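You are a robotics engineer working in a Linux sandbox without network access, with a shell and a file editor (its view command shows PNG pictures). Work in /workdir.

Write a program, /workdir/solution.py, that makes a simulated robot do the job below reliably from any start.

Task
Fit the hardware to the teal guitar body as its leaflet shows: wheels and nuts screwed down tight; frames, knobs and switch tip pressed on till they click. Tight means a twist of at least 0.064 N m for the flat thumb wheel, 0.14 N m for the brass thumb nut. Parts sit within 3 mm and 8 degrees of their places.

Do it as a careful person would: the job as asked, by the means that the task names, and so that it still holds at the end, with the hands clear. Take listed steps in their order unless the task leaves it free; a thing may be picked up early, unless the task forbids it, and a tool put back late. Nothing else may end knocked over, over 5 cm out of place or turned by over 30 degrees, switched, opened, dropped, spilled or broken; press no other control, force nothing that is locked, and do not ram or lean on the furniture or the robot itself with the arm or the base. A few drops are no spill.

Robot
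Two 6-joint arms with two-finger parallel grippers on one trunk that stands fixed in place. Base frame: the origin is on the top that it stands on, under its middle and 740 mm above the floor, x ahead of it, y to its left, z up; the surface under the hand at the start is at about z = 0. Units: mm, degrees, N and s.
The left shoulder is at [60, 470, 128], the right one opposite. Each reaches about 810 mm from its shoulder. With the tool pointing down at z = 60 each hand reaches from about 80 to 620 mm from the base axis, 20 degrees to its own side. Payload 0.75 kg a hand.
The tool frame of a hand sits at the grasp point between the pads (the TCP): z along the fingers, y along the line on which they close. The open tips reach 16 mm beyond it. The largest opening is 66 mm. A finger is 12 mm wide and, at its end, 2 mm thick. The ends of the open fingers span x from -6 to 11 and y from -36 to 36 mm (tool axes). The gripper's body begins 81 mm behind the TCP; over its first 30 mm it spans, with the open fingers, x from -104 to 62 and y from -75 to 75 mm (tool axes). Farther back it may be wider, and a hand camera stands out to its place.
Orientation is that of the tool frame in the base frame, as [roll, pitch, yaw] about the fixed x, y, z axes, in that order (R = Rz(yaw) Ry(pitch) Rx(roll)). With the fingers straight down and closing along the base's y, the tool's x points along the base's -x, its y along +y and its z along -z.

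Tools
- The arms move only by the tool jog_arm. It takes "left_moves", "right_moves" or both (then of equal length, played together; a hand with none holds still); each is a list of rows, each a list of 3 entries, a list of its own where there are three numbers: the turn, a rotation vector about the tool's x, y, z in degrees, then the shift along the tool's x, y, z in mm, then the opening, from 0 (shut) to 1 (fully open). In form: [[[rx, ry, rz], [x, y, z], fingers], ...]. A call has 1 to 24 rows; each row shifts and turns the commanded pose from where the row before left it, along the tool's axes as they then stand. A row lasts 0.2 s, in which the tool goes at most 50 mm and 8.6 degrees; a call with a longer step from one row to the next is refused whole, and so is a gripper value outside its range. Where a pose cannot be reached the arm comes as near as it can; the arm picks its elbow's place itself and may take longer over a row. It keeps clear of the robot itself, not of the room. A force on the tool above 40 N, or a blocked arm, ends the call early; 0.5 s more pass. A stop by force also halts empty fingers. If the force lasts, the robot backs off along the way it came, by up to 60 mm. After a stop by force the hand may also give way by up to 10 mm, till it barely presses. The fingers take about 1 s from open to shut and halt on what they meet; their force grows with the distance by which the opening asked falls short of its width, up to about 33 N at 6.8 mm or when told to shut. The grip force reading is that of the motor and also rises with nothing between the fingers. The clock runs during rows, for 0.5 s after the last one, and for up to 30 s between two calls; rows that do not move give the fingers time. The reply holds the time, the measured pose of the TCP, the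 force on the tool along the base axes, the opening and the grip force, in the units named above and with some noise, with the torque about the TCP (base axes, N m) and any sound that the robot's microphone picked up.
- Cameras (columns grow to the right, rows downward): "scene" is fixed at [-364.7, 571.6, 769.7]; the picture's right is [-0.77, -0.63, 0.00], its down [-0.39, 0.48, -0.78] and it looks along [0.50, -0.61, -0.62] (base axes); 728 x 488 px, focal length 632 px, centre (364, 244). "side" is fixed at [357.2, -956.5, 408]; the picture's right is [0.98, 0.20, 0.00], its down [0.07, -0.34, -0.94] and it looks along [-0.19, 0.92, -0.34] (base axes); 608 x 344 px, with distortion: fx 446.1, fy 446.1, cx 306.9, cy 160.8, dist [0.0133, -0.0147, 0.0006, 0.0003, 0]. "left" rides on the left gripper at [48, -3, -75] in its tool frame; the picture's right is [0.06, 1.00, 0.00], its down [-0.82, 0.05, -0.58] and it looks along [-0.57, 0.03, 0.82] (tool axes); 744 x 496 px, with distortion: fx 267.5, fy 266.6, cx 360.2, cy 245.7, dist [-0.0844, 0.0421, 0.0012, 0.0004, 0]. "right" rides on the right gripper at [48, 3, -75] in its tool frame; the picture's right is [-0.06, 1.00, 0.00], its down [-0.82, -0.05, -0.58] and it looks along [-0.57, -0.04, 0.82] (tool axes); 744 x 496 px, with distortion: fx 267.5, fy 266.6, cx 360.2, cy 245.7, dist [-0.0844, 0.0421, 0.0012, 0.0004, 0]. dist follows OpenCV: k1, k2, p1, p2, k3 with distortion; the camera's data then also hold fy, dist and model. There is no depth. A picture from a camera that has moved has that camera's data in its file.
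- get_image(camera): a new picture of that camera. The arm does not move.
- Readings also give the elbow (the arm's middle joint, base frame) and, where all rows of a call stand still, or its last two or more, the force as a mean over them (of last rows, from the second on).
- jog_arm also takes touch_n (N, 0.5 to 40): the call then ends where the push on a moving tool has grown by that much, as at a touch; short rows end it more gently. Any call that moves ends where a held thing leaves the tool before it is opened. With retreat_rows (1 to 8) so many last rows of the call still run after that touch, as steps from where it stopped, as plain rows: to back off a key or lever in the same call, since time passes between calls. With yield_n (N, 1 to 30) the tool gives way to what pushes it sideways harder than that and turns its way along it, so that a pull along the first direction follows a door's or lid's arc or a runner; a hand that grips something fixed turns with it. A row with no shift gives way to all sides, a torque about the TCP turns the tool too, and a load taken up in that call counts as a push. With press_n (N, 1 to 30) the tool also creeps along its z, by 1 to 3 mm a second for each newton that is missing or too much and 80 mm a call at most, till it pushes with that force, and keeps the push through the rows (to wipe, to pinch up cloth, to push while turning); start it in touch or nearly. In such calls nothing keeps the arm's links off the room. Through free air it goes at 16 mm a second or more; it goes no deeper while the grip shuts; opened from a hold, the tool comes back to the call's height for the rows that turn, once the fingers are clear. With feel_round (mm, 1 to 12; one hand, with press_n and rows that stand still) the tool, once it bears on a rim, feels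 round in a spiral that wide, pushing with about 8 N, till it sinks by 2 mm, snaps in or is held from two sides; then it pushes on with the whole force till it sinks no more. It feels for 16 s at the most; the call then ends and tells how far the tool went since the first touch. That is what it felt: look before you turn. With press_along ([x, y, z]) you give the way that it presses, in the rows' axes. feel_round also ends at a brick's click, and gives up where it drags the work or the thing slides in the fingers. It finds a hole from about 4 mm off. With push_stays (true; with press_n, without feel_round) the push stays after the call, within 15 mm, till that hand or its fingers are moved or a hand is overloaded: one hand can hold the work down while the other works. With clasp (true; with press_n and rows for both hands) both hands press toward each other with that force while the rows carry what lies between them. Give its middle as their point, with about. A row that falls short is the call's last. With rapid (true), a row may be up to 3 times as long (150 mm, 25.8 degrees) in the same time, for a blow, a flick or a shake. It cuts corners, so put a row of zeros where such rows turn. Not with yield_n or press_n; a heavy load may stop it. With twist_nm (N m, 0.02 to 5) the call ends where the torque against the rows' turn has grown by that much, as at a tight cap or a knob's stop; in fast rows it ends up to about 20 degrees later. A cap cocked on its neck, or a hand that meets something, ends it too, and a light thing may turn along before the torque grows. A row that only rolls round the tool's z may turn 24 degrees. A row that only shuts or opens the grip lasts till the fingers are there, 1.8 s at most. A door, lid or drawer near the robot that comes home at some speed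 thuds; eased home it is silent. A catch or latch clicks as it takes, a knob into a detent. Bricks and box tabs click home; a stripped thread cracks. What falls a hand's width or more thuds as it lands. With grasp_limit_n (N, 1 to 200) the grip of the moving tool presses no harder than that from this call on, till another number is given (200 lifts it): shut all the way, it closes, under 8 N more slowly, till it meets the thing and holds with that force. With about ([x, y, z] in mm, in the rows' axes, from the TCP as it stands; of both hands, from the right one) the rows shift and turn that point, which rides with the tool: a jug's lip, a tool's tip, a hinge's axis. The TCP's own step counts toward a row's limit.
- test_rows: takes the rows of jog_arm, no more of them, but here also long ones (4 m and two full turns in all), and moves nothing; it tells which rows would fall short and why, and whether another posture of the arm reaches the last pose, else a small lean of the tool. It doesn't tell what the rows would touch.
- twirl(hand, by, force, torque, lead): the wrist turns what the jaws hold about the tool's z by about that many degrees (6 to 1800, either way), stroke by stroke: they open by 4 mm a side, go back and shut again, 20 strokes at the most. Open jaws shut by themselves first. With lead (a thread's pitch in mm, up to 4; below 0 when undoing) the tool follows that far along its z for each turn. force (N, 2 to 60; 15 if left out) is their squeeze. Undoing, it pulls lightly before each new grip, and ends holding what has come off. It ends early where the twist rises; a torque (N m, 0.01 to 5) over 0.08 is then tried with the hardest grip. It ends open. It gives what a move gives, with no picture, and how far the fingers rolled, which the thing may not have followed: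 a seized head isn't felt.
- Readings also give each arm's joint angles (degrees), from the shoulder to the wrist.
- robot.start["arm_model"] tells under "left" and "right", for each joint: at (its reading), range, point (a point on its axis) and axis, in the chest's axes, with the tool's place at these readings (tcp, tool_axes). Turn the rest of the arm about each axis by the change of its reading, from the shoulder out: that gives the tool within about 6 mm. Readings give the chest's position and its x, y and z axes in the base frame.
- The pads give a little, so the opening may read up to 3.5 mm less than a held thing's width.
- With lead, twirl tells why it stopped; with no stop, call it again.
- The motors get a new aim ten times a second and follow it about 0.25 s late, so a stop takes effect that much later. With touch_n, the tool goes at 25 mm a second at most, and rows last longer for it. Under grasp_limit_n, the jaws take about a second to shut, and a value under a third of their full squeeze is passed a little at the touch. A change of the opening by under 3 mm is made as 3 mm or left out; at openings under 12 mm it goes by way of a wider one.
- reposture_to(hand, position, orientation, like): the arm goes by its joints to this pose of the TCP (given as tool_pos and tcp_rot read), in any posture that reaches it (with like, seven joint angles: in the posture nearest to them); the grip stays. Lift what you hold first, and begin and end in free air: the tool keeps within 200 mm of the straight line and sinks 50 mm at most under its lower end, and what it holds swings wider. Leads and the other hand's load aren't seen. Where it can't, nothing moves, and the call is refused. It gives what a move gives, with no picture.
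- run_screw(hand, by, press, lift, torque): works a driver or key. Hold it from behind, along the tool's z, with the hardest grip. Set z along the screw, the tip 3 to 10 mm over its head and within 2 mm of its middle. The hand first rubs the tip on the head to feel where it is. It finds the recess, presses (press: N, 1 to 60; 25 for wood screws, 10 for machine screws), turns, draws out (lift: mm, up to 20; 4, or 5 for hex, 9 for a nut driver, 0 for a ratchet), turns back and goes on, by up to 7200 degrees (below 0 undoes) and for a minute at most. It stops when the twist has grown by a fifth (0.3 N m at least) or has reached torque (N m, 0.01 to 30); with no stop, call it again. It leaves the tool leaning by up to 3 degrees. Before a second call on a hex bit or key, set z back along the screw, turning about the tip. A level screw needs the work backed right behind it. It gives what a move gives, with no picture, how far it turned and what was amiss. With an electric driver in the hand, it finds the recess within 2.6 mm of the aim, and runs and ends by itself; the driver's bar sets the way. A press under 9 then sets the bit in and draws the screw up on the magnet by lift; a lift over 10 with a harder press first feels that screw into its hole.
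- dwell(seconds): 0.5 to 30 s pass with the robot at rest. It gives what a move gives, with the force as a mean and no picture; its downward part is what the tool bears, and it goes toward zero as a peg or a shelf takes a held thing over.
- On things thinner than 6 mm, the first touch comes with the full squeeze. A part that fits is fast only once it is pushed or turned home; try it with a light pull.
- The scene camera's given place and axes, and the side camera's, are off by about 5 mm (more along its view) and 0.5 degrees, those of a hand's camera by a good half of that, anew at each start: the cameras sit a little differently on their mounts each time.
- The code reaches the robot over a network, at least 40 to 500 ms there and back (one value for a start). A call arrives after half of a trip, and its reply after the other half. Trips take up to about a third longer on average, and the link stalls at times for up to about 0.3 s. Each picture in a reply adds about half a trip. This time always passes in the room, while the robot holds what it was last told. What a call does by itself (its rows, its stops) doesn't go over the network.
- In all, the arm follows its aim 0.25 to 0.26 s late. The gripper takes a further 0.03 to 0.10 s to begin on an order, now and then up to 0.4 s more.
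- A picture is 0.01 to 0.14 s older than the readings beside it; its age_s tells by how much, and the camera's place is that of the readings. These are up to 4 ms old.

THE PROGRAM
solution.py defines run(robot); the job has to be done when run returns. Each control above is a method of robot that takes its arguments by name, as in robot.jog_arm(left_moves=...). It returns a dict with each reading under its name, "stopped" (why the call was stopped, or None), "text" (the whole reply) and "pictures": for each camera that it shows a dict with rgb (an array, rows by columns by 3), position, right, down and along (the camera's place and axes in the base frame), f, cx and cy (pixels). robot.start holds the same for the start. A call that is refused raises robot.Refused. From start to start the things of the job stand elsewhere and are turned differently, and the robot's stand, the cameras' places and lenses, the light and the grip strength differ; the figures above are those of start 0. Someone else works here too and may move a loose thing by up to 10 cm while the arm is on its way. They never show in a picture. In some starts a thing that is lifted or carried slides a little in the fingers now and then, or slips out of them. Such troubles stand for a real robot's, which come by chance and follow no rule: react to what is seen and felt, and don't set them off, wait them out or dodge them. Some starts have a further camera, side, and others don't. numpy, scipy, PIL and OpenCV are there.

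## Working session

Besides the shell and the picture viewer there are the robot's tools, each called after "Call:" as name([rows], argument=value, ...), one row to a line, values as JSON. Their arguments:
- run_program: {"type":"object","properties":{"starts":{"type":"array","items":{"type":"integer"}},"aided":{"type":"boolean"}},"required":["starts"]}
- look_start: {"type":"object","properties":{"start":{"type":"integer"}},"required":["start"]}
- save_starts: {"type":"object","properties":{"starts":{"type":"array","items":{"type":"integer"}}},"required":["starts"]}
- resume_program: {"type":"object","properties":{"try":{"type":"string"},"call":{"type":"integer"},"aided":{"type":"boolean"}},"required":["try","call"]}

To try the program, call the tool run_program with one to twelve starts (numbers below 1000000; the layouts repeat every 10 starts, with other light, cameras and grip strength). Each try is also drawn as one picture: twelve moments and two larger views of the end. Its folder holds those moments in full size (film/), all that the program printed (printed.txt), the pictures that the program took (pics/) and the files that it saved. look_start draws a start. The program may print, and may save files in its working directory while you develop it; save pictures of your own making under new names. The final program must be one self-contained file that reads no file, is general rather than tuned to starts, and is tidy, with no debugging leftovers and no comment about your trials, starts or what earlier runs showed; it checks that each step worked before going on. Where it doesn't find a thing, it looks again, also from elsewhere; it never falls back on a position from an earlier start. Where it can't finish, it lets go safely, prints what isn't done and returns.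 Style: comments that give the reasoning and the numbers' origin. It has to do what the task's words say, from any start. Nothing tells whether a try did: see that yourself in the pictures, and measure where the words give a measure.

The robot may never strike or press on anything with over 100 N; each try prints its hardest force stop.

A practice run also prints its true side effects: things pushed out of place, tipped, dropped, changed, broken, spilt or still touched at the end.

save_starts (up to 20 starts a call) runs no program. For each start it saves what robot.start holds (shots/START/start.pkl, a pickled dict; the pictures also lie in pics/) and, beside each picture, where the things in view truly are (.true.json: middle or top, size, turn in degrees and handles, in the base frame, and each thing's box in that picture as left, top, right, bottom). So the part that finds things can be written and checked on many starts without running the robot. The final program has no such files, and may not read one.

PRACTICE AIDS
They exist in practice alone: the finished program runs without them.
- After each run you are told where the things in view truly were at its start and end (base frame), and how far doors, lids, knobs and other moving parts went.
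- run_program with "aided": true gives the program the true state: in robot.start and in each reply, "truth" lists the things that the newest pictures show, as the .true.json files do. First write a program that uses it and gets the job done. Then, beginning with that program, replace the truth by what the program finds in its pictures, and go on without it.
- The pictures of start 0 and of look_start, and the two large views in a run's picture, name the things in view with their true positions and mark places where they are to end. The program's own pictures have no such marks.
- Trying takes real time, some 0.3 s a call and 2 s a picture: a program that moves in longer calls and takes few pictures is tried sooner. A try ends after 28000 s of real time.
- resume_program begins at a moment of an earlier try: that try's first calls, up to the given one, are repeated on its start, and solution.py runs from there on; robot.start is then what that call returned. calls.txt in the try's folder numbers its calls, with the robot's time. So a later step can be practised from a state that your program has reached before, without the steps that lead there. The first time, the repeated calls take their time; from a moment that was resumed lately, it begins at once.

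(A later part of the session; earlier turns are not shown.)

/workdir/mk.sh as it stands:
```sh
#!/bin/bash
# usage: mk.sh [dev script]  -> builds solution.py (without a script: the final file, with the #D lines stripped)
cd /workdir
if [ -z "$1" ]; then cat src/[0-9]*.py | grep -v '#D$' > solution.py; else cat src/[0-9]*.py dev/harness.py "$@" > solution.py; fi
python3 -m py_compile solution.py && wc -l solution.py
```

```bash
cd /workdir; cat src/8_job*
```

```text
# ---------------------------------------------------------------- the job

# Body points, camera yaws and distances for the survey; each arm looks at its own half.
SURVEY_VIEWS = {
    "right": [((0, -40), 45, 260), ((0, -70), 100, 200), ((-70, -60), 0, 190), ((30, -60), 60, 165),
              ((-80, -90), 130, 165)],
    "left": [((0, 110), -45, 260), ((0, 90), -100, 200), ((-60, 110), 0, 190), ((50, 120), -60, 165),
             ((-60, 100), -130, 165)]}
ASTRAY = 5.0          # a hand that is this far to the side of its aim has slid off the post
STROKE = 160 * DEG    # the last joint turns this far each way, 20 degrees short of its stops
# The twist reading holds 0.09 to 0.14 N m of friction; beyond that, these leave more than is asked.
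TIGHT = {THUMB_WHEEL: 0.25, THUMB_NUT: 0.31}

# These look the same upside down.  One that has had a fall and then will not go on is taken to be so.
TWO_FACED = (THUMB_WHEEL, THUMB_NUT, BLACK_KNOB, GOLD_KNOB)


def level(T):
    return standing(*T[:2, 3], BODY_HEIGHT, heading(T))


def over_seat(step, height):
    """The pose, in the body's axes, of a step's part with its underside at this height."""
    return standing(*step.at, height, step.yaw)


class Job:
    def __init__(self, robot):
        self.robot, self.bench = robot, None
        self.sounds = []
        self.arms = [Arm(robot, side, self.sounds) for side in ("right", "left")]
        self.arm = self.arms[0]   # the one at work
        self.body = None          # the body's pose in its last picture
        # The kind of part that it holds, that part's pose in the tool's axes and its width between the jaws.
        self.held = self.grip = self.span = None
        self.taken_at = None      # where that part was when the jaws shut on it
        self.offers = 0           # how often the part has been brought to its place in this grip
        self.placed = False       # whether the present step's part is on its post or in its cavity
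        self.thread = None        # the angle that a part which has caught its thread has yet to turn
        self.lost = None          # the point at which a part went missing, till it is looked for

    # -------- getting about and looking

    def go(self, arm, T):
        """Travel with one arm, after the other has made way."""
        terrain = self.bench.terrain()
        if arm is not self.arm:
            travel(self.arm, terrain, parking(self.arm))
        self.arm = arm
        load = apply(self.grip, corner_points(self.held.shape)) if self.held else np.zeros((0, 3))
        travel(arm, terrain, T, load)

    def view(self, arm, point, distance, yaw=0.0, pitch=0.0):
        """A list with a picture of the point, which is empty if the arm cannot get to see it."""
        if not self.held:
            arm.opening = FULL_OPENING
        try:
            if arm is not self.arm:
                self.go(self.arm, parking(self.arm))
            self.go(arm, viewpoint(arm, self.bench.terrain(), np.array(point, float), distance, yaw, pitch))
        except NoWay:
            return []
        return [arm.look()]

    def survey(self):
        """Find the cameras' mounts, the body, the joints' offsets and the leaflet."""
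        for arm in self.arms:
            self.arm, arm.offsets = arm, np.zeros(6)
            first = find_mount(arm.snap(), arm.told_mount, arm.width)
            arm.follow([parking(arm)])
            second = find_mount(arm.snap(), arm.told_mount, arm.width)
            arm.mount, support = max(first, second, key=lambda found: found[1])
            note(arm.side, 'mount', round(first[1], 2), round(second[1], 2), fv(inv(first[0]) @ second[0]))   #D
            if support < 0.4:
                raise Trouble(f"the {arm.side} hand's camera does not show its fingers")
        scene = Picture(self.robot.get_image(camera="scene")["pictures"]["scene"])
        survey = Survey(self.arms, search_body(scene))
        self.bench = Bench(self.arms, survey.body)
        card_views = []
        for arm in self.arms:
            sights = 0
            for at, yaw, distance in SURVEY_VIEWS[arm.side] * 2:
                for picture in self.view(arm, apply(survey.body, (*at, 0)), distance, yaw * DEG):
                    found = spot_body_roughly(picture, survey.body if sights else search_body(picture))
                    if found.support > 0.7:
                        survey.add(arm, picture, found)
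                        self.bench.body, sights = level(survey.body), sights + 1
                    else: note('survey', arm.side, fv(inv(survey.body) @ found.pose), round(found.support, 2))   #D
                if sights == len(SURVEY_VIEWS[arm.side]):
                    break
            if sights < 2:
                raise Trouble(f"the {arm.side} hand's camera does not find the guitar")
            side, behind = np.sign(arm.shoulder[1]), survey.body[0, 3] + 240
            card_views += self.view(arm, (behind, 90 * side, 90), 330, -20 * DEG * side, -35 * DEG)
        for picture in card_views:
            picture.arm.locate(picture)
        self.bench.find_card(card_views)
        note('body', fmt(self.bench.body), 'card', fmt(self.bench.card), [arm.offsets / DEG for arm in self.arms])   #D

    def find_body(self):
        """Look for the body anew, from high over where it was."""
        for yaw in np.array([45, 100, 0]) * DEG * -np.sign(self.arm.shoulder[1]):
            for picture in self.view(self.arm, self.bench.body[:3, 3], 280, yaw):
                start = search_body(picture)
                found = spot_body_roughly(picture, start, self.bench.fitted(start))
                note('find body', fmt(found.pose), round(found.support, 2))   #D
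                if found.support > 0.6:
                    self.bench.body = level(found.pose)
                    return

    def scan(self, yaw=0.0, distance=240):
        """Pictures of the bench on both sides of the guitar, and between it and the trunk."""
        pictures = []
        for arm in sorted(self.arms, key=lambda arm: arm is not self.arm):
            side = np.sign(arm.shoulder[1])
            row = [(x, 305 * side - 25) for x in range(610, 0, -65)]
            for at in row + [(70, 170 * side), (140, 130 * side), (110, 50 * side)]:
                pictures += self.view(arm, (*at, 0), distance, -yaw * side, 15 * DEG)
        return pictures

    def look_around(self, point, radius=50):
        """Pictures from all round a point, with the nearer arm."""
        arm = min(self.arms, key=lambda arm: norm(arm.shoulder - point))
        ring = np.array([(1, 0), (0, 1), (-1, 0), (0, -1), (0, 0)]) * radius + point[:2]
        z = BODY_HEIGHT / 2 * self.bench.over_mat(point, 0)
        return [picture for i, at in enumerate(ring)
                for picture in self.view(arm, (*at, z), 215, (i % 3 - 1) * 30 * DEG, 10 * DEG)]

    def seek(self, kind):
        """Find the missing parts of a kind: first where one was lost, then all over."""
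        bench, point = self.bench, self.lost
        searches = [lambda: self.look_around(bench.body[:3, 3], 90) + self.scan(),
                    lambda: self.scan(50 * DEG, 200)]
        if point is not None:
            searches[:0] = [lambda: self.look_around(point), lambda: self.look_around(point, 120)]
            bench.fallen[kind] = max(point[2], bench.fallen.get(kind, 0))
        for search_there in searches:
            pictures = search_there()
            keep_search(bench, kind, pictures, search_there is searches[-1])   #D
            bench.find_parts(pictures, last_resort=search_there is searches[-1])
            self.lost = None
            note('seek', kind.name, [fmt(part.pose) for part in bench.spare(kind)], truth_of(kind))   #D
            if not bench.missing(kind):
                break
        if not bench.spare(kind):
            raise Stuck("it is nowhere to be seen")

    # -------- taking up and putting down

    def forget(self, part):
        """Have a part looked for anew, where it last was."""
        self.bench.loose.remove(part)
        self.lost = middle(part.kind, part.pose)

    def plan(self, step):
        """The spare part that is easiest to bring to a step's place, and its next transfer."""
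        # One that has fallen on the guitar comes first, as it may be in the way of its twin.
        parts = self.bench.spare(step.kind)
        parts = [part for part in parts if on_guitar(part.kind, part.pose)] or parts
        options = [(plan(self.arms, self.bench, part, step), part) for part in parts]
        way, part = min(options, key=lambda option: option[0].cost)
        if not np.isfinite(way.cost):
            way = plan_shove(self.arms, self.bench, part)
        if way is None:
            self.bench.doubted.append(part)
            self.forget(part)
            raise Stuck("it lies where no hand can take it")
        note('plan', part.kind.name, way.arm.side, round(way.cost, 1), fmt(part.pose), 'tool', fmt(way.pick @ DOWN), way.purpose, way.purpose != 'fit' and fmt(way.goal) or '')   #D
        return part, way

    def fetch(self, step):
        """Get a part into a hand that can fit it, with new grips on the way if need be."""
        for _ in range(10):
            if self.lost is not None or not self.bench.spare(step.kind):
                self.seek(step.kind)
            part, way = self.plan(step)
            if not self.grasp(part, way):
                continue
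            if way.purpose == "shove":
                self.shove(way)
                continue
            self.arm.move(shift(z=30) @ self.arm.tool, 8)
            self.check_grip()
            if way.purpose == "fit":
                return
            self.put_down(way.goal)
        raise Trouble("it could not be got into a hand")

    def grasp(self, part, way):
        """Shut the fingers on a part; False if a close look calls for a new plan."""
        arm, kind, bench = way.arm, part.kind, self.bench
        part.pose, hold = way.start, inv(way.start) @ way.pick
        arm.opening = way.opening
        self.go(arm, shift(z=PICK_RISE) @ way.pick)
        floors = bench.floors(part)
        # The scan's pictures place a part to 10 mm, this hand's first one to 1 mm.
        for reach in (14, 3):
            picture = arm.look()
            found = spot(picture, kind, part.pose, reach, floors)
            note('spot', fv(inv(part.pose) @ found.pose), 'z %.1f' % underside(kind, found.pose), round(found.support / kind.clarity, 2), found.count, truth_of(kind, found.pose))   #D
            crop(picture, [(kind.shape, found.pose)], middle(kind, found.pose), 'spot', P=found.pose)   #D
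            # A long part that has been moved lengthwise still half matches, and so does one in deep
            # shadow; the latter is found at the same spot again.  A circle matches a third at most.
            circle = kind.spins == ROUND and flat(found.pose)
            if found.support < (0.52 if circle or bench.doubts(kind, part.pose) else 0.75) * kind.clarity:
                bench.doubted.append(part)
                bench.missed.append(way.pick)
                self.forget(part)
                return False
            turned, part.pose = norm(to_vector(inv(part.pose) @ found.pose)[3:]), found.pose
            tool = part.pose @ hold
            if turned > 12 * DEG or not (self.has_room(arm, tool) and arm.allows(tool)):
                return False
            if reach > 3:
                arm.move(shift(z=22) @ tool)
        # From here on the fingers may move it, so after any trouble it has to be looked for.
        self.forget(part)
        bench.missed.append(tool)
        arm.ease(tool)
        note('at grip', arm.miss(part.pose @ hold))   #D
        self.shut(kind, part.pose, way.span, way.opening if way.purpose == "shove" else way.span + 3)
        note('shut', arm.width, arm.miss(part.pose @ hold))   #D
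        bench.missed.pop()
        self.lost, self.offers = None, 0
        return True

    def shut(self, kind, T, span, widest):
        self.arm.set_fingers(0)
        self.held, self.grip, self.span = kind, squared(kind, inv(self.arm.tool) @ T), span
        self.taken_at = self.arm.tool @ self.grip
        self.check_grip()
        if self.arm.width > widest:
            self.let_go()
            raise Trouble("the fingers have caught something else")

    def holding(self):
        """The pads give by up to 3.5 mm; jaws that are closer than that hold nothing."""
        return self.arm.width > max(self.span - 5, self.span / 2)

    def check_grip(self):
        if not self.holding():
            raise Trouble("it is not between the fingers")

    def shove(self, way):
        """Draw a pinched part across the bench, just clear of it, or lift it off the guitar."""
        arm, start = self.arm, self.arm.tool
        end = way.goal @ inv(way.start) @ start
        up, over = shift(z=4) @ start, shift(z=4) @ end
        try:
            if on_guitar(self.held, way.start):
                arm.move(shift(z=30) @ start, 8)
                self.go(arm, shift(z=25) @ end)
                arm.lower(end, 12)
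            else:
                arm.follow([up] + arm.line(over, 8, up) + [end], touching=True)
            note('shoved', arm.miss(end), arm.force, arm.width)   #D
        finally:   # a pinch is no grip to go on with
            self.lost = apply(arm.tool, PAD)
            self.let_go()

    def see_held(self, pictures):
        """Add a picture to those of the held part, and fit its pose between the fingers in all."""
        self.check_grip()
        pictures.append(self.arm.look())
        found = spot_in_hand(pictures, self.held, self.grip)
        note('in hand', fv(shift(*-PAD) @ found.pose @ inv(self.grip) @ shift(*PAD)), round(found.support, 2), found.count, 'w', self.arm.width)   #D
        if norm(middle(self.held, found.pose) - middle(self.held, self.grip)) > 2:   # it has slid
            self.grip = found.pose
        return found

    def has_room(self, arm, tool):
        """Whether a planned pose still does after a close look has changed it."""
        terrain = self.bench.terrain()
        return arm.reaches(tool) and terrain.room(terrain.wide, tool[None], HAND_POINTS)[0] > 0

    def suiting(self, goals, rise):
        """Of these poses for the held part and all their spins, the one that suits its grip best."""
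        kind, terrain = self.held, self.bench.terrain()
        goals = np.concatenate([spun(kind, goal) for goal in goals])
        cost, _ = effort(self.arm, terrain, kind, goals @ inv(self.grip), kind.width + SHUT_GAP, rise)
        return goals[cost.argmin()] if np.isfinite(cost.min()) else None

    def spot_for_held(self, wanted):
        """Where to put the held part down: at the wanted pose, if there is one and the grip allows."""
        kind, taken, seen = self.held, self.grip, self.see_held([]).pose
        options = [] if wanted is None else [(seen, [wanted])]
        if options and norm(to_vector(inv(taken) @ seen)[3:]) < 12 * DEG:
            options.append((taken, [wanted]))   # set down so little askew, it falls flat by itself
< truncated lines 291-327 >
...nd.support, 2), found.count)   #D
        if found.support < 0.5:
            crop(picture, [(BODY, found.pose)], found.pose[:3, 3], 'nobody') if 0 else keep(picture, 'nobody', B=body)   #D
            self.find_body()
            raise Trouble("the guitar is not where it was")
        self.body, self.bench.body = found.pose, level(found.pose)
        if step.kind is not CREAM_FRAME or self.placed:
            return self.body @ seat
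        # A frame has to go over its pickup, which has a millimetre of play in its cavity.
        pickup = self.body @ seat @ shift(z=-CAVITY_DEPTH)
        found = fit([picture], PICKUP, pickup, (0.7, 0.7, 0.1, 0.003, 0.003, 0.02), hiding, (3, 2, 1.5))
        note('  pickup', fv(inv(pickup) @ found.pose), round(found.support, 2))   #D
        return found.pose @ shift(z=CAVITY_DEPTH)

    def align(self, step):
        """Bring the held part over its place; returns its pose when seated.

        Part and place are measured in one picture, so the arm's own errors drop out.
        """
        arm, above = self.arm, step.entry - step.seat
        self.offers += 1
        goal = self.suiting([self.bench.seat(step)], above + HOVERS[0])
        if self.offers > 3 and step.kind in TWO_FACED and step.kind in self.bench.fallen:
            self.grip = self.grip @ shift(z=step.kind.height) @ turn(0, np.pi)
        if goal is None or self.offers > 3:
            self.put_down()
            raise Trouble("the grip does not suit the place")
        self.body, seat = self.bench.body, inv(self.bench.body) @ goal
        self.go(arm, shift(z=above + HOVERS[0]) @ goal @ inv(self.grip))
        pictures = []
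        for height in HOVERS:
            found = self.see_held(pictures)
            picture, hiding = pictures[-1], [(step.kind.shape, pictures[-1].tool @ found.pose)]
            goal = self.see_place(picture, step, seat, hiding, 12 if height == HOVERS[0] else 0)
            if height in (HOVERS[0], HOVERS[-1]): crop(picture, hiding + [(BODY, self.body)] + self.bench.fitted(self.body), middle(step.kind, hiding[0][1]), 'align', P=hiding[0][1], B=self.body, G=self.grip)   #D
            # A part on a thread has to turn about the hand's own axis.
            askew = step.finish == "screw" and lean(DOWN @ found.pose) > 5 * DEG
            tool = goal @ inv(found.pose)
            if found.support < 0.6 * step.kind.clarity or askew or not self.has_room(arm, tool):
                self.put_down()
                raise Trouble("it has turned in the fingers")
            if height > HOVERS[-1]:
                arm.move(shift(z=above + HOVERS[len(pictures)]) @ tool)
        self.grip = found.pose
        return goal

    def insert(self, step, goal):
        """Lower the held part onto its post or into its cavity, till it rests."""
        arm, depth = self.arm, step.entry - step.rest
        entry = shift(z=step.entry - step.seat) @ goal @ inv(self.grip)
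        deepest = depth + (3 if step.finish == "press" else 5)
        self.sounds.clear()
        arm.ease(shift(z=3) @ entry, heights=(0,), tolerance=(0.9, 0.9, 2.5))
        note('hover', arm.miss(entry))   #D
        sunk = arm.lower(entry, deepest)
        # A part's height between the fingers is known to 3 mm, which is all that a nut sinks.
        needed = depth - 3.5
        if step.kind is PICKGUARD:
            needed = depth - 2      # on one pin alone it gets half way
        elif step.finish == "press" or step.kind is SWITCH_RING:
            needed = 0.4 * depth    # well on its way; the fingertips may meet the body before the ring does
        if sunk < min(needed, 3.5) or (sunk < 1.5 and self.offers > 1):
            needed += min(sunk, 0)
            arm.feel()
            note('felt', arm.miss(entry), arm.force)   #D
            if norm(arm.miss(entry)[:2]) < ASTRAY:
                sunk = arm.lower(shift(*arm.miss(entry)[:2]) @ entry, deepest)
        note('lowered', arm.miss(entry), 'of %.1f' % depth, truth_of(step.kind, goal))   #D
        self.check_grip()
        beside = norm(arm.miss(entry)[:2]) > ASTRAY or (sunk > deepest and step.finish != "press")
        if sunk < needed or beside:
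            raise Trouble("it did not go onto its place")
        self.placed = True

    def regrip(self, step):
        """Take hold of a part on its post from straight above; on a thread, turned back for a stroke."""
        arm, kind = self.arm, step.kind
        height = step.rest if self.thread is None else step.seat + max(self.thread, 0) / (2 * np.pi)
        seat = over_seat(step, height)
        hold = shift(z=kind.grip) @ DOWN @ shift(*-PAD)
        # Any wider, the fingers would sweep the frame beside a wheel.
        opening = kind.width + (8 if kind is THUMB_WHEEL else 13)
        if self.held:
            arm.relax()
            arm.set_fingers(opening)
            self.held = None
            arm.roll(-STROKE - arm.q[5], self.grip[0, 3])
        else:
            self.body, hold = self.bench.body, turn(2, ACROSS) @ hold
            tools, roll = spun(kind, self.body @ seat) @ hold, -STROKE * (step.finish == "screw")
            costs = {arm: strain(arm, tools, 25) + np.abs(arm.angles(tools)[:, 5] - roll)
                     for arm in self.arms}
            arm = min(costs, key=lambda arm: costs[arm].min())
            arm.opening = opening
            self.go(arm, shift(z=25) @ tools[costs[arm].argmin()])
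        place = self.see_place(arm.look(), step, seat, [(kind.shape, self.body @ seat)], 6)
        spin = heading(inv(place) @ arm.tool @ inv(hold))
        place = place @ turn(2, spin if kind.spins == ROUND else spin - wrap(spin, np.pi))
        # From the pads' edge, 3 mm off their middle, the fingers walk off the part under load.
        off = apply(inv(place @ hold) @ arm.tool, PAD) - PAD
        note('regrip', off, truth_of(kind, place))   #D
        if np.any(np.abs(off) > (2, 2.5, 2)):
            arm.follow([shift(z=z) @ place @ hold for z in (12, 24, 24, 20) if z > -off[2] - 5])
            arm.ease(place @ hold)
            note('  again', apply(inv(place @ hold) @ arm.tool, PAD) - PAD)   #D
        self.shut(kind, place, kind.width, kind.width + 3)

    def clicked(self):
        """A catch snaps as it takes and pops as it lets go."""
        sounds = re.findall("snap|click|pop", " ".join(self.sounds))
        return bool(sounds) and sounds[-1] != "pop"

    def press(self, step):
        """Push harder and harder till the part clicks; if it does not, once more in a new grip."""
        for last_try in (False, True):
            if not self.held:
                self.regrip(step)
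            arm, start = self.arm, self.arm.tool
            # From about 28 N on, a part only slides in the fingers.
            for force in range(12, 29, 4):
                if self.clicked() or arm.force[2] > 28:
                    break
                arm.push(shift(z=arm.miss(start)[2]) @ start, force)
                note('push', force, arm.miss(start), arm.force, arm.width, self.sounds)   #D
                if not self.clicked() and norm(arm.miss(start)[:2]) > ASTRAY:
                    self.placed = False
                    raise Trouble("it has slid off its place")
            if last_try and not self.clicked():
                self.placed = False
                break
            self.let_go()
            if self.clicked():
                return
        raise Trouble("it did not click")

    def stroke(self, step, angle, **options):
        """Turn the part by up to this angle, with a new grip if need be; False if the twist stops it."""
        # Fingers that slip walk off the part; those that hold stay within 4 mm.
        if (not self.held or STROKE - self.arm.q[5] < min(angle, 70 * DEG)
                or norm((self.arm.tool @ self.grip - self.taken_at)[:2, 3]) > 4.5):
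            self.regrip(step)
        arm, before = self.arm, self.arm.q[5]
        free = arm.roll(min(angle, STROKE - before), self.grip[0, 3], **options)
        self.thread -= arm.q[5] - before
        self.check_grip()
        return free

    def catch_thread(self, step):
        """Give the part its first turn before letting go of it, and try it with a light pull."""
        if not self.held:
            self.regrip(step)
        arm, before = self.arm, self.arm.q[5]
        arm.roll(STROKE - before, self.grip[0, 3], twist_nm=0.1)
        if arm.tug():
            self.placed = False
            raise Trouble("it has not caught its thread")
        self.thread = (step.rest - step.seat) * 2 * np.pi - (arm.q[5] - before)

    def screw(self, step):
        """Turn a part down its thread, which has a pitch of 1 mm, and tighten it."""
        if self.thread is None:
            self.catch_thread(step)
        # Fast strokes overshoot, so they end 30 degrees before the seat; the twist stop is a guard.
        for _ in range(12):
            if self.thread < 35 * DEG:
                break
            free = self.stroke(step, self.thread - 30 * DEG, twist_nm=0.1)
            note('stroke left %.0f tw %.2f w %.1f' % (self.thread / DEG, self.arm.twist, self.arm.width), self.arm.force, truth_of(step.kind, self.arm.tool))   #D
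            if not free and self.thread < np.pi:
                break
        twists, doubted = [0, 0], False
        for _ in range(150):
            self.stroke(step, 3 * DEG)
            twists.append(self.arm.twist)
            # A single reading is noisy by 0.05 N m.
            if max(twists[-1] - 0.05, np.mean(twists[-3:])) > TIGHT[step.kind]:
                note('tight %.0f' % (self.thread / DEG), np.array(twists[-12:]), self.arm.width, 'x %.1f' % self.grip[0, 3], truth_of(step.kind, self.arm.tool))   #D
                self.let_go()
                # Long before the seat, the twist may come from a finger that has caught on something.
                if self.thread < 200 * DEG or doubted:
                    return
                twists, doubted = [0, 0], True
        note('not tight', np.array(twists))   #D
        self.placed = not self.arm.tug()
        raise Trouble("it does not get tight")

    def examine(self, step):
        """Whether a step's part lies at its place, as seen from up to four sides.

        If not, it is put among the loose parts where it is seen, or else counted as lost.
        """
        kind, seat, seen = step.kind, over_seat(step, step.seat), []
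        for yaw in (None, 70, -70, 0):
            self.body = self.bench.body
            point = middle(kind, self.body @ seat)
            for picture in [self.arm.look()] if yaw is None else self.view(self.arm, point, 150, yaw * DEG):
                place = self.see_place(picture, step, seat, [(kind.shape, self.body @ seat)], 6)
                found = spot_seated(picture, step, place, self.bench.fitted(self.body))
                off = inv(place) @ found.pose
                note('inspect', fv(off), round(found.support / kind.clarity, 2), found.count, truth_of(kind, place))   #D
                crop(picture, [(kind.shape, found.pose)], middle(kind, found.pose), 'done', P=found.pose, B=self.body)   #D
                if found.support > 0.7 * kind.clarity:
                    # A single picture gives the height to 2.5 mm and the tilt to 3 degrees.
                    rims = corner_points(kind.shape)
                    rises = apply(off, rims)[:, 2] - rims[:, 2] - (step.rest - step.seat)
                    if (norm(off[:2, 3]) < 3 and off[2, 3] > -4 and rises.mean() < 2.5 and rises.max() < 5
                            and lean(off) < 6 * DEG):
                        self.lost = None
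                        return True
                    seen.append(found)
        if seen:
            self.bench.loose.append(Part(kind, max(seen, key=lambda found: found.support).pose))
        self.lost = None if seen else point + (0, 0, kind.height)
        return False

    def mount(self, step):
        """Carry out a step, or go on with it from where trouble cut it short."""
        note('=====', STEPS.index(step), step.kind.name, self.held and 'held' or '', self.placed and 'placed' or '')   #D
        if not self.placed and self.lost is not None:
            # A part that left the hand right over its place may have fallen into it.
            self.placed = norm(self.lost[:2] - self.bench.seat(step)[:2, 3]) < 25 and self.examine(step)
        if not self.placed:
            self.thread = None
            if not self.held:
                self.fetch(step)
            self.insert(step, self.align(step))
        if step.finish == "press":
            self.press(step)
        elif step.finish == "screw":
            self.screw(step)
        else:
            if self.held:
                self.let_go()
            self.placed = self.examine(step)
            if not self.placed:
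                raise Trouble("it does not sit in its place")
        self.bench.done.append(step)
        self.placed, self.thread, self.lost = False, None, None

    def back_off(self):
        """After trouble, get the hand clear: with its part, if it has one that is not yet in place."""
        arm = self.arm
        arm.relax()
        if self.held and not self.holding():
            self.placed, self.lost = False, apply(arm.tool, PAD)
        if self.held and (self.placed or not self.holding()):
            self.let_go()
        elif arm.reaches(shift(z=30) @ arm.tool):
            arm.move(shift(z=30) @ arm.tool, 8)

    def persist(self, action, attempts):
        """Do something, again and again if it meets with trouble."""
        used = 0
        while True:
            try:
                if used:
                    self.back_off()
                return action()
            except Trouble as trouble:
                note('TROUBLE', trouble)   #D
                used += trouble.weight
                if used >= attempts:
                    raise

    def withdraw(self):
        """End with empty hands, clear of the work."""
        if self.held:
            self.back_off()
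        if self.held:
            self.put_down()
        if self.bench:
            self.go(self.arm, parking(self.arm))

    def run(self):
        steps = list(STEPS)
        try:
            self.persist(self.survey, 3)
            self.persist(lambda: self.bench.find_parts(self.scan()), 3)
            note('missing', [kind.name for kind in KINDS if self.bench.missing(kind)])   #D
            while steps:
                self.persist(lambda: self.mount(steps[0]), 18)
                steps.pop(0)
        except Exception as trouble:   # whatever it is, the hand has to let go and get clear
            print(f"Stopped at the {steps[0].kind.name}: {trouble}.")
            print("Not fitted:", ", ".join(step.kind.name for step in steps))
        try:
            self.persist(self.withdraw, 3)
        except Exception as trouble:
            print(f"The hand is not clear: {trouble}.")


def run(robot):
    Job(robot).run()
```

```bash
cd /workdir; ./mk.sh; awk 'length>110' solution.py; grep -n "note(\|crop(\|keep_search\|truth" solution.py; cp solution.py old/final_b.py; cp -r src old/src_ctx16
```

```text
2462 solution.py
```

Call:
run_program(starts=[180,181,182,183,184,185,186,187])

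```text
start 180: the program ran to its end; ended at 775 s after 701 calls; force stops 0; side effects: none; picture: runs/037_start180/film.png
truly, at the start (base frame, mm): silver pickup middle [85.0, 195.0, 17.0], turned 68.0 degrees; black pickup middle [299.0, 230.0, 17.0], turned -29.0 degrees; silver bridge middle [535.0, -346.0, 7.0], turned 93.0 degrees; black tailpiece middle [76.0, -309.0, 6.0], turned -106.0 degrees; black switch ring middle [432.0, 236.0, 16.0], turned -91.0 degrees; white pickguard middle [432.0, 341.0, 16.0], turned -91.0 degrees; cream pickup frame middle [195.0, 278.0, 5.0], turned -61.0 degrees; cream pickup frame middle [315.0, 327.0, 5.0], turned -68.0 degrees; flat thumb wheel middle [363.0, -299.0, 15.0], turned -94.0 degrees; brass thumb nut middle [266.0, -422.0, 6.0], turned -98.0 degrees; flat thumb wheel middle [418.0, -302.0, 15.0], turned -94.0 degrees; brass thumb nut middle [332.0, -426.0, 12.0], turned 137.0 degrees; gold guitar knob middle [191.0, -454.0, 8.0], turned -104.0 degrees; gold guitar knob middle [245.0, -258.0, 8.0], turned -179.0 degrees; black guitar knob middle [138.0, -103.0, 8.0], turned 57.0 degrees; black guitar knob middle [520.0, -270.0, 8.0], turned 73.0 degrees
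truly, at the end (base frame, mm): silver pickup middle [339.0, 29.0, 41.0], turned -90.0 degrees; black pickup middle [340.0, -58.0, 41.0], turned -89.0 degrees; silver bridge middle [535.0, -346.0, 7.0], turned 93.0 degrees; black tailpiece middle [76.0, -309.0, 6.0], turned -106.0 degrees; black switch ring middle [432.0, 236.0, 16.0], turned -91.0 degrees; white pickguard middle [432.0, 341.0, 16.0], turned -91.0 degrees; cream pickup frame middle [210.0, 245.0, 5.0], turned -149.0 degrees; cream pickup frame middle [319.0, -9.0, 57.0], turned -70.0 degrees; flat thumb wheel middle [363.0, -299.0, 15.0], turned -94.0 degrees; brass thumb nut middle [266.0, -422.0, 6.0], turned -98.0 degrees; flat thumb wheel middle [418.0, -302.0, 15.0], turned -94.0 degrees; brass thumb nut middle [332.0, -426.0, 12.0], turned 137.0 degrees; gold guitar knob middle [191.0, -454.0, 8.0], turned -104.0 degrees; gold guitar knob middle [245.0, -258.0, 8.0], turned -179.0 degrees; black guitar knob middle [138.0, -103.0, 8.0], turned 57.0 degrees; black guitar knob middle [520.0, -270.0, 8.0], turned 73.0 degrees
Stopped at the pickup frame: the hand met something on its way down.
Not fitted: pickup frame, pickup frame, thumb wheel, thumb wheel, tailpiece, bridge, thumb nut, thumb nut, switch ring, pickguard, switch tip, black knob, black knob, gold knob, gold knob

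start 181: the program ran to its end; ended at 1668 s after 1253 calls; force stops 0; side effects: none; picture: runs/037_start181/film.png
truly, at the start (base frame, mm): silver pickup middle [317.0, 229.0, 17.0], turned -28.0 degrees; black pickup middle [203.0, 268.0, 17.0], turned -9.0 degrees; silver bridge middle [135.0, -21.0, 7.0], turned 168.0 degrees; black tailpiece middle [255.0, -274.0, 6.0], turned -74.0 degrees; black switch ring middle [450.0, 240.0, 16.0], turned -90.0 degrees; white pickguard middle [449.0, 345.0, 16.0], turned -90.0 degrees; cream pickup frame middle [558.0, 315.0, 5.0], turned 170.0 degrees; cream pickup frame middle [294.0, 336.0, 5.0], turned -142.0 degrees; flat thumb wheel middle [355.0, -311.0, 15.0], turned -92.0 degrees; brass thumb nut middle [544.0, -247.0, 6.0], turned -36.0 degrees; flat thumb wheel middle [410.0, -313.0, 15.0], turned -92.0 degrees; brass thumb nut middle [72.0, -254.0, 6.0], turned 99.0 degrees; gold guitar knob middle [604.0, -350.0, 8.0], turned -155.0 degrees; gold guitar knob middle [47.0, -192.0, 8.0], turned -124.0 degrees; black guitar knob middle [133.0, -267.0, 8.0], turned -155.0 degrees; black guitar knob middle [521.0, -364.0, 8.0], turned -93.0 degrees
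truly, at the end (base frame, mm): silver pickup middle [339.0, 28.0, 41.0], turned 90.0 degrees; black pickup middle [339.0, -58.0, 41.0], turned -89.0 degrees; silver bridge middle [339.0, -105.0, 59.0], turned -90.0 degrees; black tailpiece middle [339.0, -153.0, 51.0], turned 89.0 degrees; black switch ring middle [429.0, 97.0, 44.0], turned -44.0 degrees; white pickguard middle [264.0, 42.0, 51.0], turned -90.0 degrees; cream pickup frame middle [339.0, -58.0, 47.0], turned -89.0 degrees; cream pickup frame middle [340.0, 28.0, 47.0], turned -90.0 degrees; flat thumb wheel middle [302.0, -104.0, 49.0], turned -54.0 degrees; brass thumb nut middle [380.0, -153.0, 63.0], turned 87.0 degrees; flat thumb wheel middle [376.0, -105.0, 49.0], turned -70.0 degrees; brass thumb nut middle [298.0, -152.0, 63.0], turned 108.0 degrees; gold guitar knob middle [249.0, -48.0, 52.0], turned 26.0 degrees; gold guitar knob middle [229.0, -94.0, 52.0], turned -48.0 degrees; black guitar knob middle [256.0, -188.0, 52.0], turned -155.0 degrees; black guitar knob middle [232.0, -143.0, 52.0], turned -47.0 degrees

start 182: the program ran to its end; ended at 1656 s after 1150 calls; force stops 0; side effects: none; picture: runs/037_start182/film.png
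truly, at the start (base frame, mm): silver pickup middle [120.0, 267.0, 17.0], turned -97.0 degrees; black pickup middle [390.0, 264.0, 17.0], turned 2.0 degrees; silver bridge middle [71.0, -316.0, 7.0], turned -71.0 degrees; black tailpiece middle [250.0, -329.0, 6.0], turned -86.0 degrees; black switch ring middle [496.0, 251.0, 16.0], turned -88.0 degrees; white pickguard middle [490.0, 356.0, 16.0], turned -88.0 degrees; cream pickup frame middle [109.0, -3.0, 5.0], turned -113.0 degrees; cream pickup frame middle [276.0, 237.0, 5.0], turned -67.0 degrees; flat thumb wheel middle [365.0, -305.0, 15.0], turned -90.0 degrees; brass thumb nut middle [328.0, -373.0, 6.0], turned 16.0 degrees; flat thumb wheel middle [420.0, -305.0, 15.0], turned -90.0 degrees; brass thumb nut middle [180.0, -263.0, 6.0], turned -74.0 degrees; gold guitar knob middle [520.0, -454.0, 8.0], turned 127.0 degrees; gold guitar knob middle [136.0, -186.0, 8.0], turned -154.0 degrees; black guitar knob middle [545.0, -349.0, 8.0], turned 35.0 degrees; black guitar knob middle [183.0, -383.0, 8.0], turned 148.0 degrees
truly, at the end (base frame, mm): silver pickup middle [338.0, 27.0, 41.0], turned -90.0 degrees; black pickup middle [338.0, -60.0, 41.0], turned -90.0 degrees; silver bridge middle [337.0, -106.0, 59.0], turned 90.0 degrees; black tailpiece middle [337.0, -154.0, 51.0], turned -91.0 degrees; black switch ring middle [429.0, 96.0, 44.0], turned -42.0 degrees; white pickguard middle [263.0, 41.0, 51.0], turned -91.0 degrees; cream pickup frame middle [338.0, -60.0, 47.0], turned -90.0 degrees; cream pickup frame middle [339.0, 26.0, 47.0], turned -90.0 degrees; flat thumb wheel middle [375.0, -106.0, 49.0], turned -66.0 degrees; brass thumb nut middle [378.0, -154.0, 63.0], turned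 50.0 degrees; flat thumb wheel middle [301.0, -106.0, 49.0], turned -53.0 degrees; brass thumb nut middle [296.0, -154.0, 63.0], turned -94.0 degrees; gold guitar knob middle [248.0, -49.0, 52.0], turned -130.0 degrees; gold guitar knob middle [228.0, -95.0, 52.0], turned -79.0 degrees; black guitar knob middle [230.0, -144.0, 52.0], turned 78.0 degrees; black guitar knob middle [254.0, -189.0, 52.0], turned -171.0 degrees

start 183: the program ran to its end; ended at 1746 s after 1126 calls; force stops 0; side effects: none; picture: runs/037_start183/film.png
truly, at the start (base frame, mm): silver pickup middle [136.0, 221.0, 17.0], turned -84.0 degrees; black pickup middle [259.0, 302.0, 17.0], turned -7.0 degrees; silver bridge middle [537.0, -322.0, 7.0], turned -69.0 degrees; black tailpiece middle [242.0, -353.0, 6.0], turned -96.0 degrees; black switch ring middle [434.0, 235.0, 16.0], turned -93.0 degrees; white pickguard middle [438.0, 340.0, 16.0], turned -93.0 degrees; cream pickup frame middle [345.0, 242.0, 5.0], turned -91.0 degrees; cream pickup frame middle [566.0, 279.0, 5.0], turned 84.0 degrees; flat thumb wheel middle [365.0, -305.0, 15.0], turned -90.0 degrees; brass thumb nut middle [283.0, -399.0, 6.0], turned 103.0 degrees; flat thumb wheel middle [420.0, -305.0, 15.0], turned -90.0 degrees; brass thumb nut middle [231.0, -453.0, 6.0], turned 74.0 degrees; gold guitar knob middle [133.0, -142.0, 8.0], turned 61.0 degrees; gold guitar knob middle [291.0, -302.0, 8.0], turned -88.0 degrees; black guitar knob middle [9.0, -281.0, 8.0], turned -73.0 degrees; black guitar knob middle [36.0, -175.0, 8.0], turned -143.0 degrees
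truly, at the end (base frame, mm): silver pickup middle [339.0, 28.0, 41.0], turned -90.0 degrees; black pickup middle [339.0, -58.0, 41.0], turned -89.0 degrees; silver bridge middle [338.0, -104.0, 59.0], turned -89.0 degrees; black tailpiece middle [338.0, -153.0, 51.0], turned -90.0 degrees; black switch ring middle [430.0, 98.0, 44.0], turned -49.0 degrees; white pickguard middle [264.0, 43.0, 51.0], turned -91.0 degrees; cream pickup frame middle [339.0, 28.0, 47.0], turned -90.0 degrees; cream pickup frame middle [339.0, -58.0, 47.0], turned 91.0 degrees; flat thumb wheel middle [376.0, -104.0, 49.0], turned -70.0 degrees; brass thumb nut middle [298.0, -152.0, 63.0], turned 128.0 degrees; flat thumb wheel middle [302.0, -104.0, 49.0], turned -53.0 degrees; brass thumb nut middle [380.0, -152.0, 63.0], turned 97.0 degrees; gold guitar knob middle [229.0, -94.0, 52.0], turned 33.0 degrees; gold guitar knob middle [249.0, -48.0, 52.0], turned -58.0 degrees; black guitar knob middle [256.0, -188.0, 52.0], turned -56.0 degrees; black guitar knob middle [232.0, -143.0, 52.0], turned -83.0 degrees

start 184: the program ran to its end; ended at 1559 s after 1103 calls; force stops 1, the hardest at 43 N; side effects: none; picture: runs/037_start184/film.png
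truly, at the start (base frame, mm): silver pickup middle [112.0, 203.0, 17.0], turned 78.0 degrees; black pickup middle [263.0, 373.0, 17.0], turned -59.0 degrees; silver bridge middle [294.0, -290.0, 7.0], turned -63.0 degrees; black tailpiece middle [552.0, -360.0, 6.0], turned 5.0 degrees; black switch ring middle [479.0, 267.0, 16.0], turned -116.0 degrees; white pickguard middle [524.0, 362.0, 16.0], turned -116.0 degrees; cream pickup frame middle [354.0, 309.0, 5.0], turned 6.0 degrees; cream pickup frame middle [218.0, 280.0, 5.0], turned 65.0 degrees; flat thumb wheel middle [381.0, -333.0, 15.0], turned -91.0 degrees; brass thumb nut middle [206.0, -387.0, 6.0], turned 111.0 degrees; flat thumb wheel middle [436.0, -333.0, 15.0], turned -91.0 degrees; brass thumb nut middle [437.0, -433.0, 12.0], turned 139.0 degrees; gold guitar knob middle [118.0, -204.0, 8.0], turned 89.0 degrees; gold guitar knob middle [45.0, -307.0, 8.0], turned 28.0 degrees; black guitar knob middle [312.0, -416.0, 8.0], turned 13.0 degrees; black guitar knob middle [152.0, -317.0, 8.0], turned 23.0 degrees
truly, at the end (base frame, mm): silver pickup middle [337.0, 25.0, 41.0], turned -91.0 degrees; black pickup middle [336.0, -61.0, 41.0], turned 90.0 degrees; silver bridge middle [336.0, -108.0, 59.0], turned -91.0 degrees; black tailpiece middle [335.0, -156.0, 51.0], turned 89.0 degrees; black switch ring middle [428.0, 92.0, 44.0], turned 139.0 degrees; white pickguard middle [262.0, 40.0, 51.0], turned -91.0 degrees; cream pickup frame middle [336.0, -62.0, 47.0], turned -90.0 degrees; cream pickup frame middle [337.0, 24.0, 47.0], turned 89.0 degrees; flat thumb wheel middle [373.0, -108.0, 49.0], turned -68.0 degrees; brass thumb nut middle [376.0, -156.0, 63.0], turned 104.0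 degrees; flat thumb wheel middle [299.0, -107.0, 49.0], turned -53.0 degrees; brass thumb nut middle [294.0, -155.0, 63.0], turned 122.0 degrees; gold guitar knob middle [246.0, -50.0, 52.0], turned 164.0 degrees; gold guitar knob middle [226.0, -96.0, 52.0], turned 88.0 degrees; black guitar knob middle [228.0, -145.0, 52.0], turned 85.0 degrees; black guitar knob middle [251.0, -190.0, 52.0], turned 54.0 degrees

start 185: the program ran to its end; ended at 2891 s after 2371 calls; force stops 0; side effects: none; picture: runs/037_start185/film.png
truly, at the start (base frame, mm): silver pickup middle [330.0, 239.0, 17.0], turned -125.0 degrees; black pickup middle [316.0, 393.0, 17.0], turned -52.0 degrees; silver bridge middle [131.0, -138.0, 7.0], turned 157.0 degrees; black tailpiece middle [515.0, -398.0, 6.0], turned 144.0 degrees; black switch ring middle [438.0, 228.0, 16.0], turned -88.0 degrees; white pickguard middle [433.0, 333.0, 16.0], turned -88.0 degrees; cream pickup frame middle [585.0, 360.0, 5.0], turned -134.0 degrees; cream pickup frame middle [147.0, 273.0, 5.0], turned 6.0 degrees; flat thumb wheel middle [365.0, -305.0, 15.0], turned -90.0 degrees; brass thumb nut middle [333.0, -441.0, 10.0], turned 66.0 degrees; flat thumb wheel middle [420.0, -305.0, 15.0], turned -90.0 degrees; brass thumb nut middle [523.0, -179.0, 6.0], turned -91.0 degrees; gold guitar knob middle [221.0, -373.0, 8.0], turned 99.0 degrees; gold guitar knob middle [154.0, -292.0, 8.0], turned 107.0 degrees; black guitar knob middle [213.0, -268.0, 8.0], turned -172.0 degrees; black guitar knob middle [261.0, -317.0, 8.0], turned 140.0 degrees
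truly, at the end (base frame, mm): silver pickup middle [339.0, 27.0, 41.0], turned -90.0 degrees; black pickup middle [339.0, -59.0, 41.0], turned 91.0 degrees; silver bridge middle [338.0, -105.0, 59.0], turned 90.0 degrees; black tailpiece middle [338.0, -153.0, 51.0], turned 89.0 degrees; black switch ring middle [429.0, 98.0, 44.0], turned -43.0 degrees; white pickguard middle [264.0, 41.0, 51.0], turned -90.0 degrees; cream pickup frame middle [339.0, -59.0, 47.0], turned -88.0 degrees; cream pickup frame middle [339.0, 27.0, 47.0], turned 89.0 degrees; flat thumb wheel middle [376.0, -105.0, 49.0], turned -69.0 degrees; brass thumb nut middle [298.0, -153.0, 63.0], turned 91.0 degrees; flat thumb wheel middle [302.0, -105.0, 49.0], turned -53.0 degrees; brass thumb nut middle [380.0, -153.0, 63.0], turned 10.0 degrees; gold guitar knob middle [221.0, -373.0, 8.0], turned 99.0 degrees; gold guitar knob middle [154.0, -292.0, 8.0], turned 107.0 degrees; black guitar knob middle [213.0, -268.0, 8.0], turned -172.0 degrees; black guitar knob middle [261.0, -317.0, 8.0], turned 140.0 degrees
Stopped at the switch tip: it is nowhere to be seen.
Not fitted: switch tip, black knob, black knob, gold knob, gold knob

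start 186: the program ran to its end; ended at 2205 s after 1254 calls; force stops 0; side effects: none; picture: runs/037_start186/film.png
truly, at the start (base frame, mm): silver pickup middle [227.0, 369.0, 17.0], turned 91.0 degrees; black pickup middle [566.0, 329.0, 17.0], turned 13.0 degrees; silver bridge middle [89.0, -123.0, 7.0], turned 156.0 degrees; black tailpiece middle [322.0, -268.0, 6.0], turned -101.0 degrees; black switch ring middle [367.0, 238.0, 16.0], turned -116.0 degrees; white pickguard middle [411.0, 333.0, 16.0], turned -116.0 degrees; cream pickup frame middle [113.0, 111.0, 5.0], turned -130.0 degrees; cream pickup frame middle [69.0, 235.0, 5.0], turned -50.0 degrees; flat thumb wheel middle [362.0, -347.0, 15.0], turned -82.0 degrees; brass thumb nut middle [516.0, -291.0, 6.0], turned -20.0 degrees; flat thumb wheel middle [416.0, -339.0, 15.0], turned -82.0 degrees; brass thumb nut middle [556.0, -419.0, 6.0], turned -85.0 degrees; gold guitar knob middle [155.0, -223.0, 8.0], turned -96.0 degrees; gold guitar knob middle [285.0, -445.0, 8.0], turned -165.0 degrees; black guitar knob middle [27.0, -316.0, 8.0], turned 139.0 degrees; black guitar knob middle [267.0, -354.0, 8.0], turned -40.0 degrees
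truly, at the end (base frame, mm): silver pickup middle [339.0, 27.0, 41.0], turned 90.0 degrees; black pickup middle [338.0, -59.0, 41.0], turned 90.0 degrees; silver bridge middle [338.0, -105.0, 59.0], turned 90.0 degrees; black tailpiece middle [337.0, -153.0, 51.0], turned -91.0 degrees; black switch ring middle [430.0, 96.0, 44.0], turned -41.0 degrees; white pickguard middle [264.0, 42.0, 51.0], turned -91.0 degrees; cream pickup frame middle [338.0, -59.0, 47.0], turned 90.0 degrees; cream pickup frame middle [339.0, 27.0, 47.0], turned 91.0 degrees; flat thumb wheel middle [375.0, -106.0, 49.0], turned -68.0 degrees; brass thumb nut middle [378.0, -154.0, 63.0], turned 112.0 degrees; flat thumb wheel middle [301.0, -105.0, 49.0], turned -41.0 degrees; brass thumb nut middle [296.0, -153.0, 63.0], turned -44.0 degrees; gold guitar knob middle [249.0, -48.0, 52.0], turned -92.0 degrees; gold guitar knob middle [228.0, -94.0, 52.0], turned -90.0 degrees; black guitar knob middle [254.0, -188.0, 52.0], turned 136.0 degrees; black guitar knob middle [231.0, -143.0, 52.0], turned -13.0 degrees

start 187: the program ran to its end; ended at 1598 s after 1150 calls; force stops 0; side effects: none; picture: runs/037_start187/film.png
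truly, at the start (base frame, mm): silver pickup middle [244.0, 285.0, 17.0], turned -107.0 degrees; black pickup middle [29.0, 142.0, 17.0], turned -146.0 degrees; silver bridge middle [254.0, -284.0, 7.0], turned -100.0 degrees; black tailpiece middle [256.0, -332.0, 6.0], turned -89.0 degrees; black switch ring middle [454.0, 262.0, 16.0], turned -96.0 degrees; white pickguard middle [463.0, 366.0, 16.0], turned -96.0 degrees; cream pickup frame middle [352.0, 229.0, 5.0], turned -86.0 degrees; cream pickup frame middle [336.0, 322.0, 5.0], turned -174.0 degrees; flat thumb wheel middle [377.0, -333.0, 15.0], turned -80.0 degrees; brass thumb nut middle [72.0, -223.0, 6.0], turned 127.0 degrees; flat thumb wheel middle [431.0, -324.0, 15.0], turned -80.0 degrees; brass thumb nut middle [423.0, -447.0, 12.0], turned -120.0 degrees; gold guitar knob middle [546.0, -351.0, 8.0], turned -14.0 degrees; gold guitar knob middle [268.0, -444.0, 8.0], turned -33.0 degrees; black guitar knob middle [151.0, -120.0, 8.0], turned 11.0 degrees; black guitar knob middle [188.0, -380.0, 8.0], turned -100.0 degrees
truly, at the end (base frame, mm): silver pickup middle [338.0, 27.0, 41.0], turned -90.0 degrees; black pickup middle [337.0, -59.0, 41.0], turned 89.0 degrees; silver bridge middle [337.0, -106.0, 59.0], turned -91.0 degrees; black tailpiece middle [336.0, -154.0, 51.0], turned -91.0 degrees; black switch ring middle [430.0, 96.0, 44.0], turned -52.0 degrees; white pickguard middle [264.0, 42.0, 51.0], turned -91.0 degrees; cream pickup frame middle [339.0, 27.0, 47.0], turned -91.0 degrees; cream pickup frame middle [338.0, -59.0, 47.0], turned 90.0 degrees; flat thumb wheel middle [374.0, -106.0, 49.0], turned -66.0 degrees; brass thumb nut middle [378.0, -154.0, 63.0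], turned 155.0 degrees; flat thumb wheel middle [300.0, -105.0, 49.0], turned -54.0 degrees; brass thumb nut middle [296.0, -153.0, 63.0], turned -71.0 degrees; gold guitar knob middle [248.0, -48.0, 52.0], turned 76.0 degrees; gold guitar knob middle [228.0, -94.0, 52.0], turned -1.0 degrees; black guitar knob middle [230.0, -143.0, 52.0], turned 88.0 degrees; black guitar knob middle [253.0, -188.0, 52.0], turned -69.0 degrees
```

```bash
cd /workdir; ls runs/037_start180 | head -20; ls runs/037_start180/pics | wc -l; sed -n 1,5p runs/037_start180/calls.txt; cat tmp/seq.py; cat tmp/s.sh
```

```text
calls.txt
film
film.png
pics
printed.txt
solution.py
386
1 1.1 s dwell
2 1.2 s get_image
3 2.4 s dwell
4 2.5 s get_image
5 2.7 s get_image
import sys,glob,cv2,numpy as np,os,json
run,a,b=sys.argv[1],int(sys.argv[2]),int(sys.argv[3]); cols=int(sys.argv[4]) if len(sys.argv)>4 else 4; sc=float(sys.argv[5]) if len(sys.argv)>5 else 0.6
fs=sorted([f for f in glob.glob(f'/workdir/runs/{run}*/pics/*.png') if a<=int(os.path.basename(f).split('_')[0])<=b],key=lambda f:int(os.path.basename(f).split('_')[0]))
ims=[]
for f in fs:
    im=cv2.imread(f); im=(255*(im/255.)**.7).astype(np.uint8); im=cv2.resize(im,(int(744*sc),int(496*sc)),interpolation=cv2.INTER_AREA)
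    cv2.putText(im,os.path.basename(f)[:-4],(4,16),0,.55,(0,255,255),1); ims.append(im)
h,w=ims[0].shape[:2]; M=np.zeros(((len(ims)+cols-1)//cols*h,cols*w,3),np.uint8)
for k,i in enumerate(ims): M[k//cols*h:k//cols*h+h,k%cols*w:k%cols*w+w]=i
cv2.imwrite('/workdir/tmp/a.png',M); print(len(ims))
#!/bin/bash
# compact per-step summary: s.sh RUN
python3 - "$@" <<'P'
import sys,re,glob
for d in sorted(glob.glob(f'/workdir/runs/{sys.argv[1]}*')):
    out=[]; cur=None; L=open(d+'/notes.txt').read().split('\n')
    for l in L:
        m=re.match(r'\[(\d+)\] +(.*)',l)
        if not m:
            if 'Error' in l or 'Trouble:' in l: out.append(' !!'+l[:150])
            continue
        n,t=m.groups(); w=t.split()
        if w[0]=='=====': out.append(f' |{w[1]}' if w[1]!=cur else ''); cur=w[1]
        elif w[0]=='TROUBLE': out.append(f' @{n}!{re.sub(r"stopped in row .*?: ","",t[8:])[:28]}!')
        elif w[0] in('felt','reset','seek','shoved'): out.append({'felt':'f','reset':'r','seek':'s','shoved':'V'}[w[0]])
        elif t.startswith('put down'): out.append('P')
        elif w[0]=='missing' and w[1]!='[]': out.append(' '+t)
        elif w[0]=='real': out.append(' '+t)
        elif w[0]=='REFUSED': out.append(' REFUSED')
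    print(d.split('/')[-1]+':'+''.join(out))
P
```

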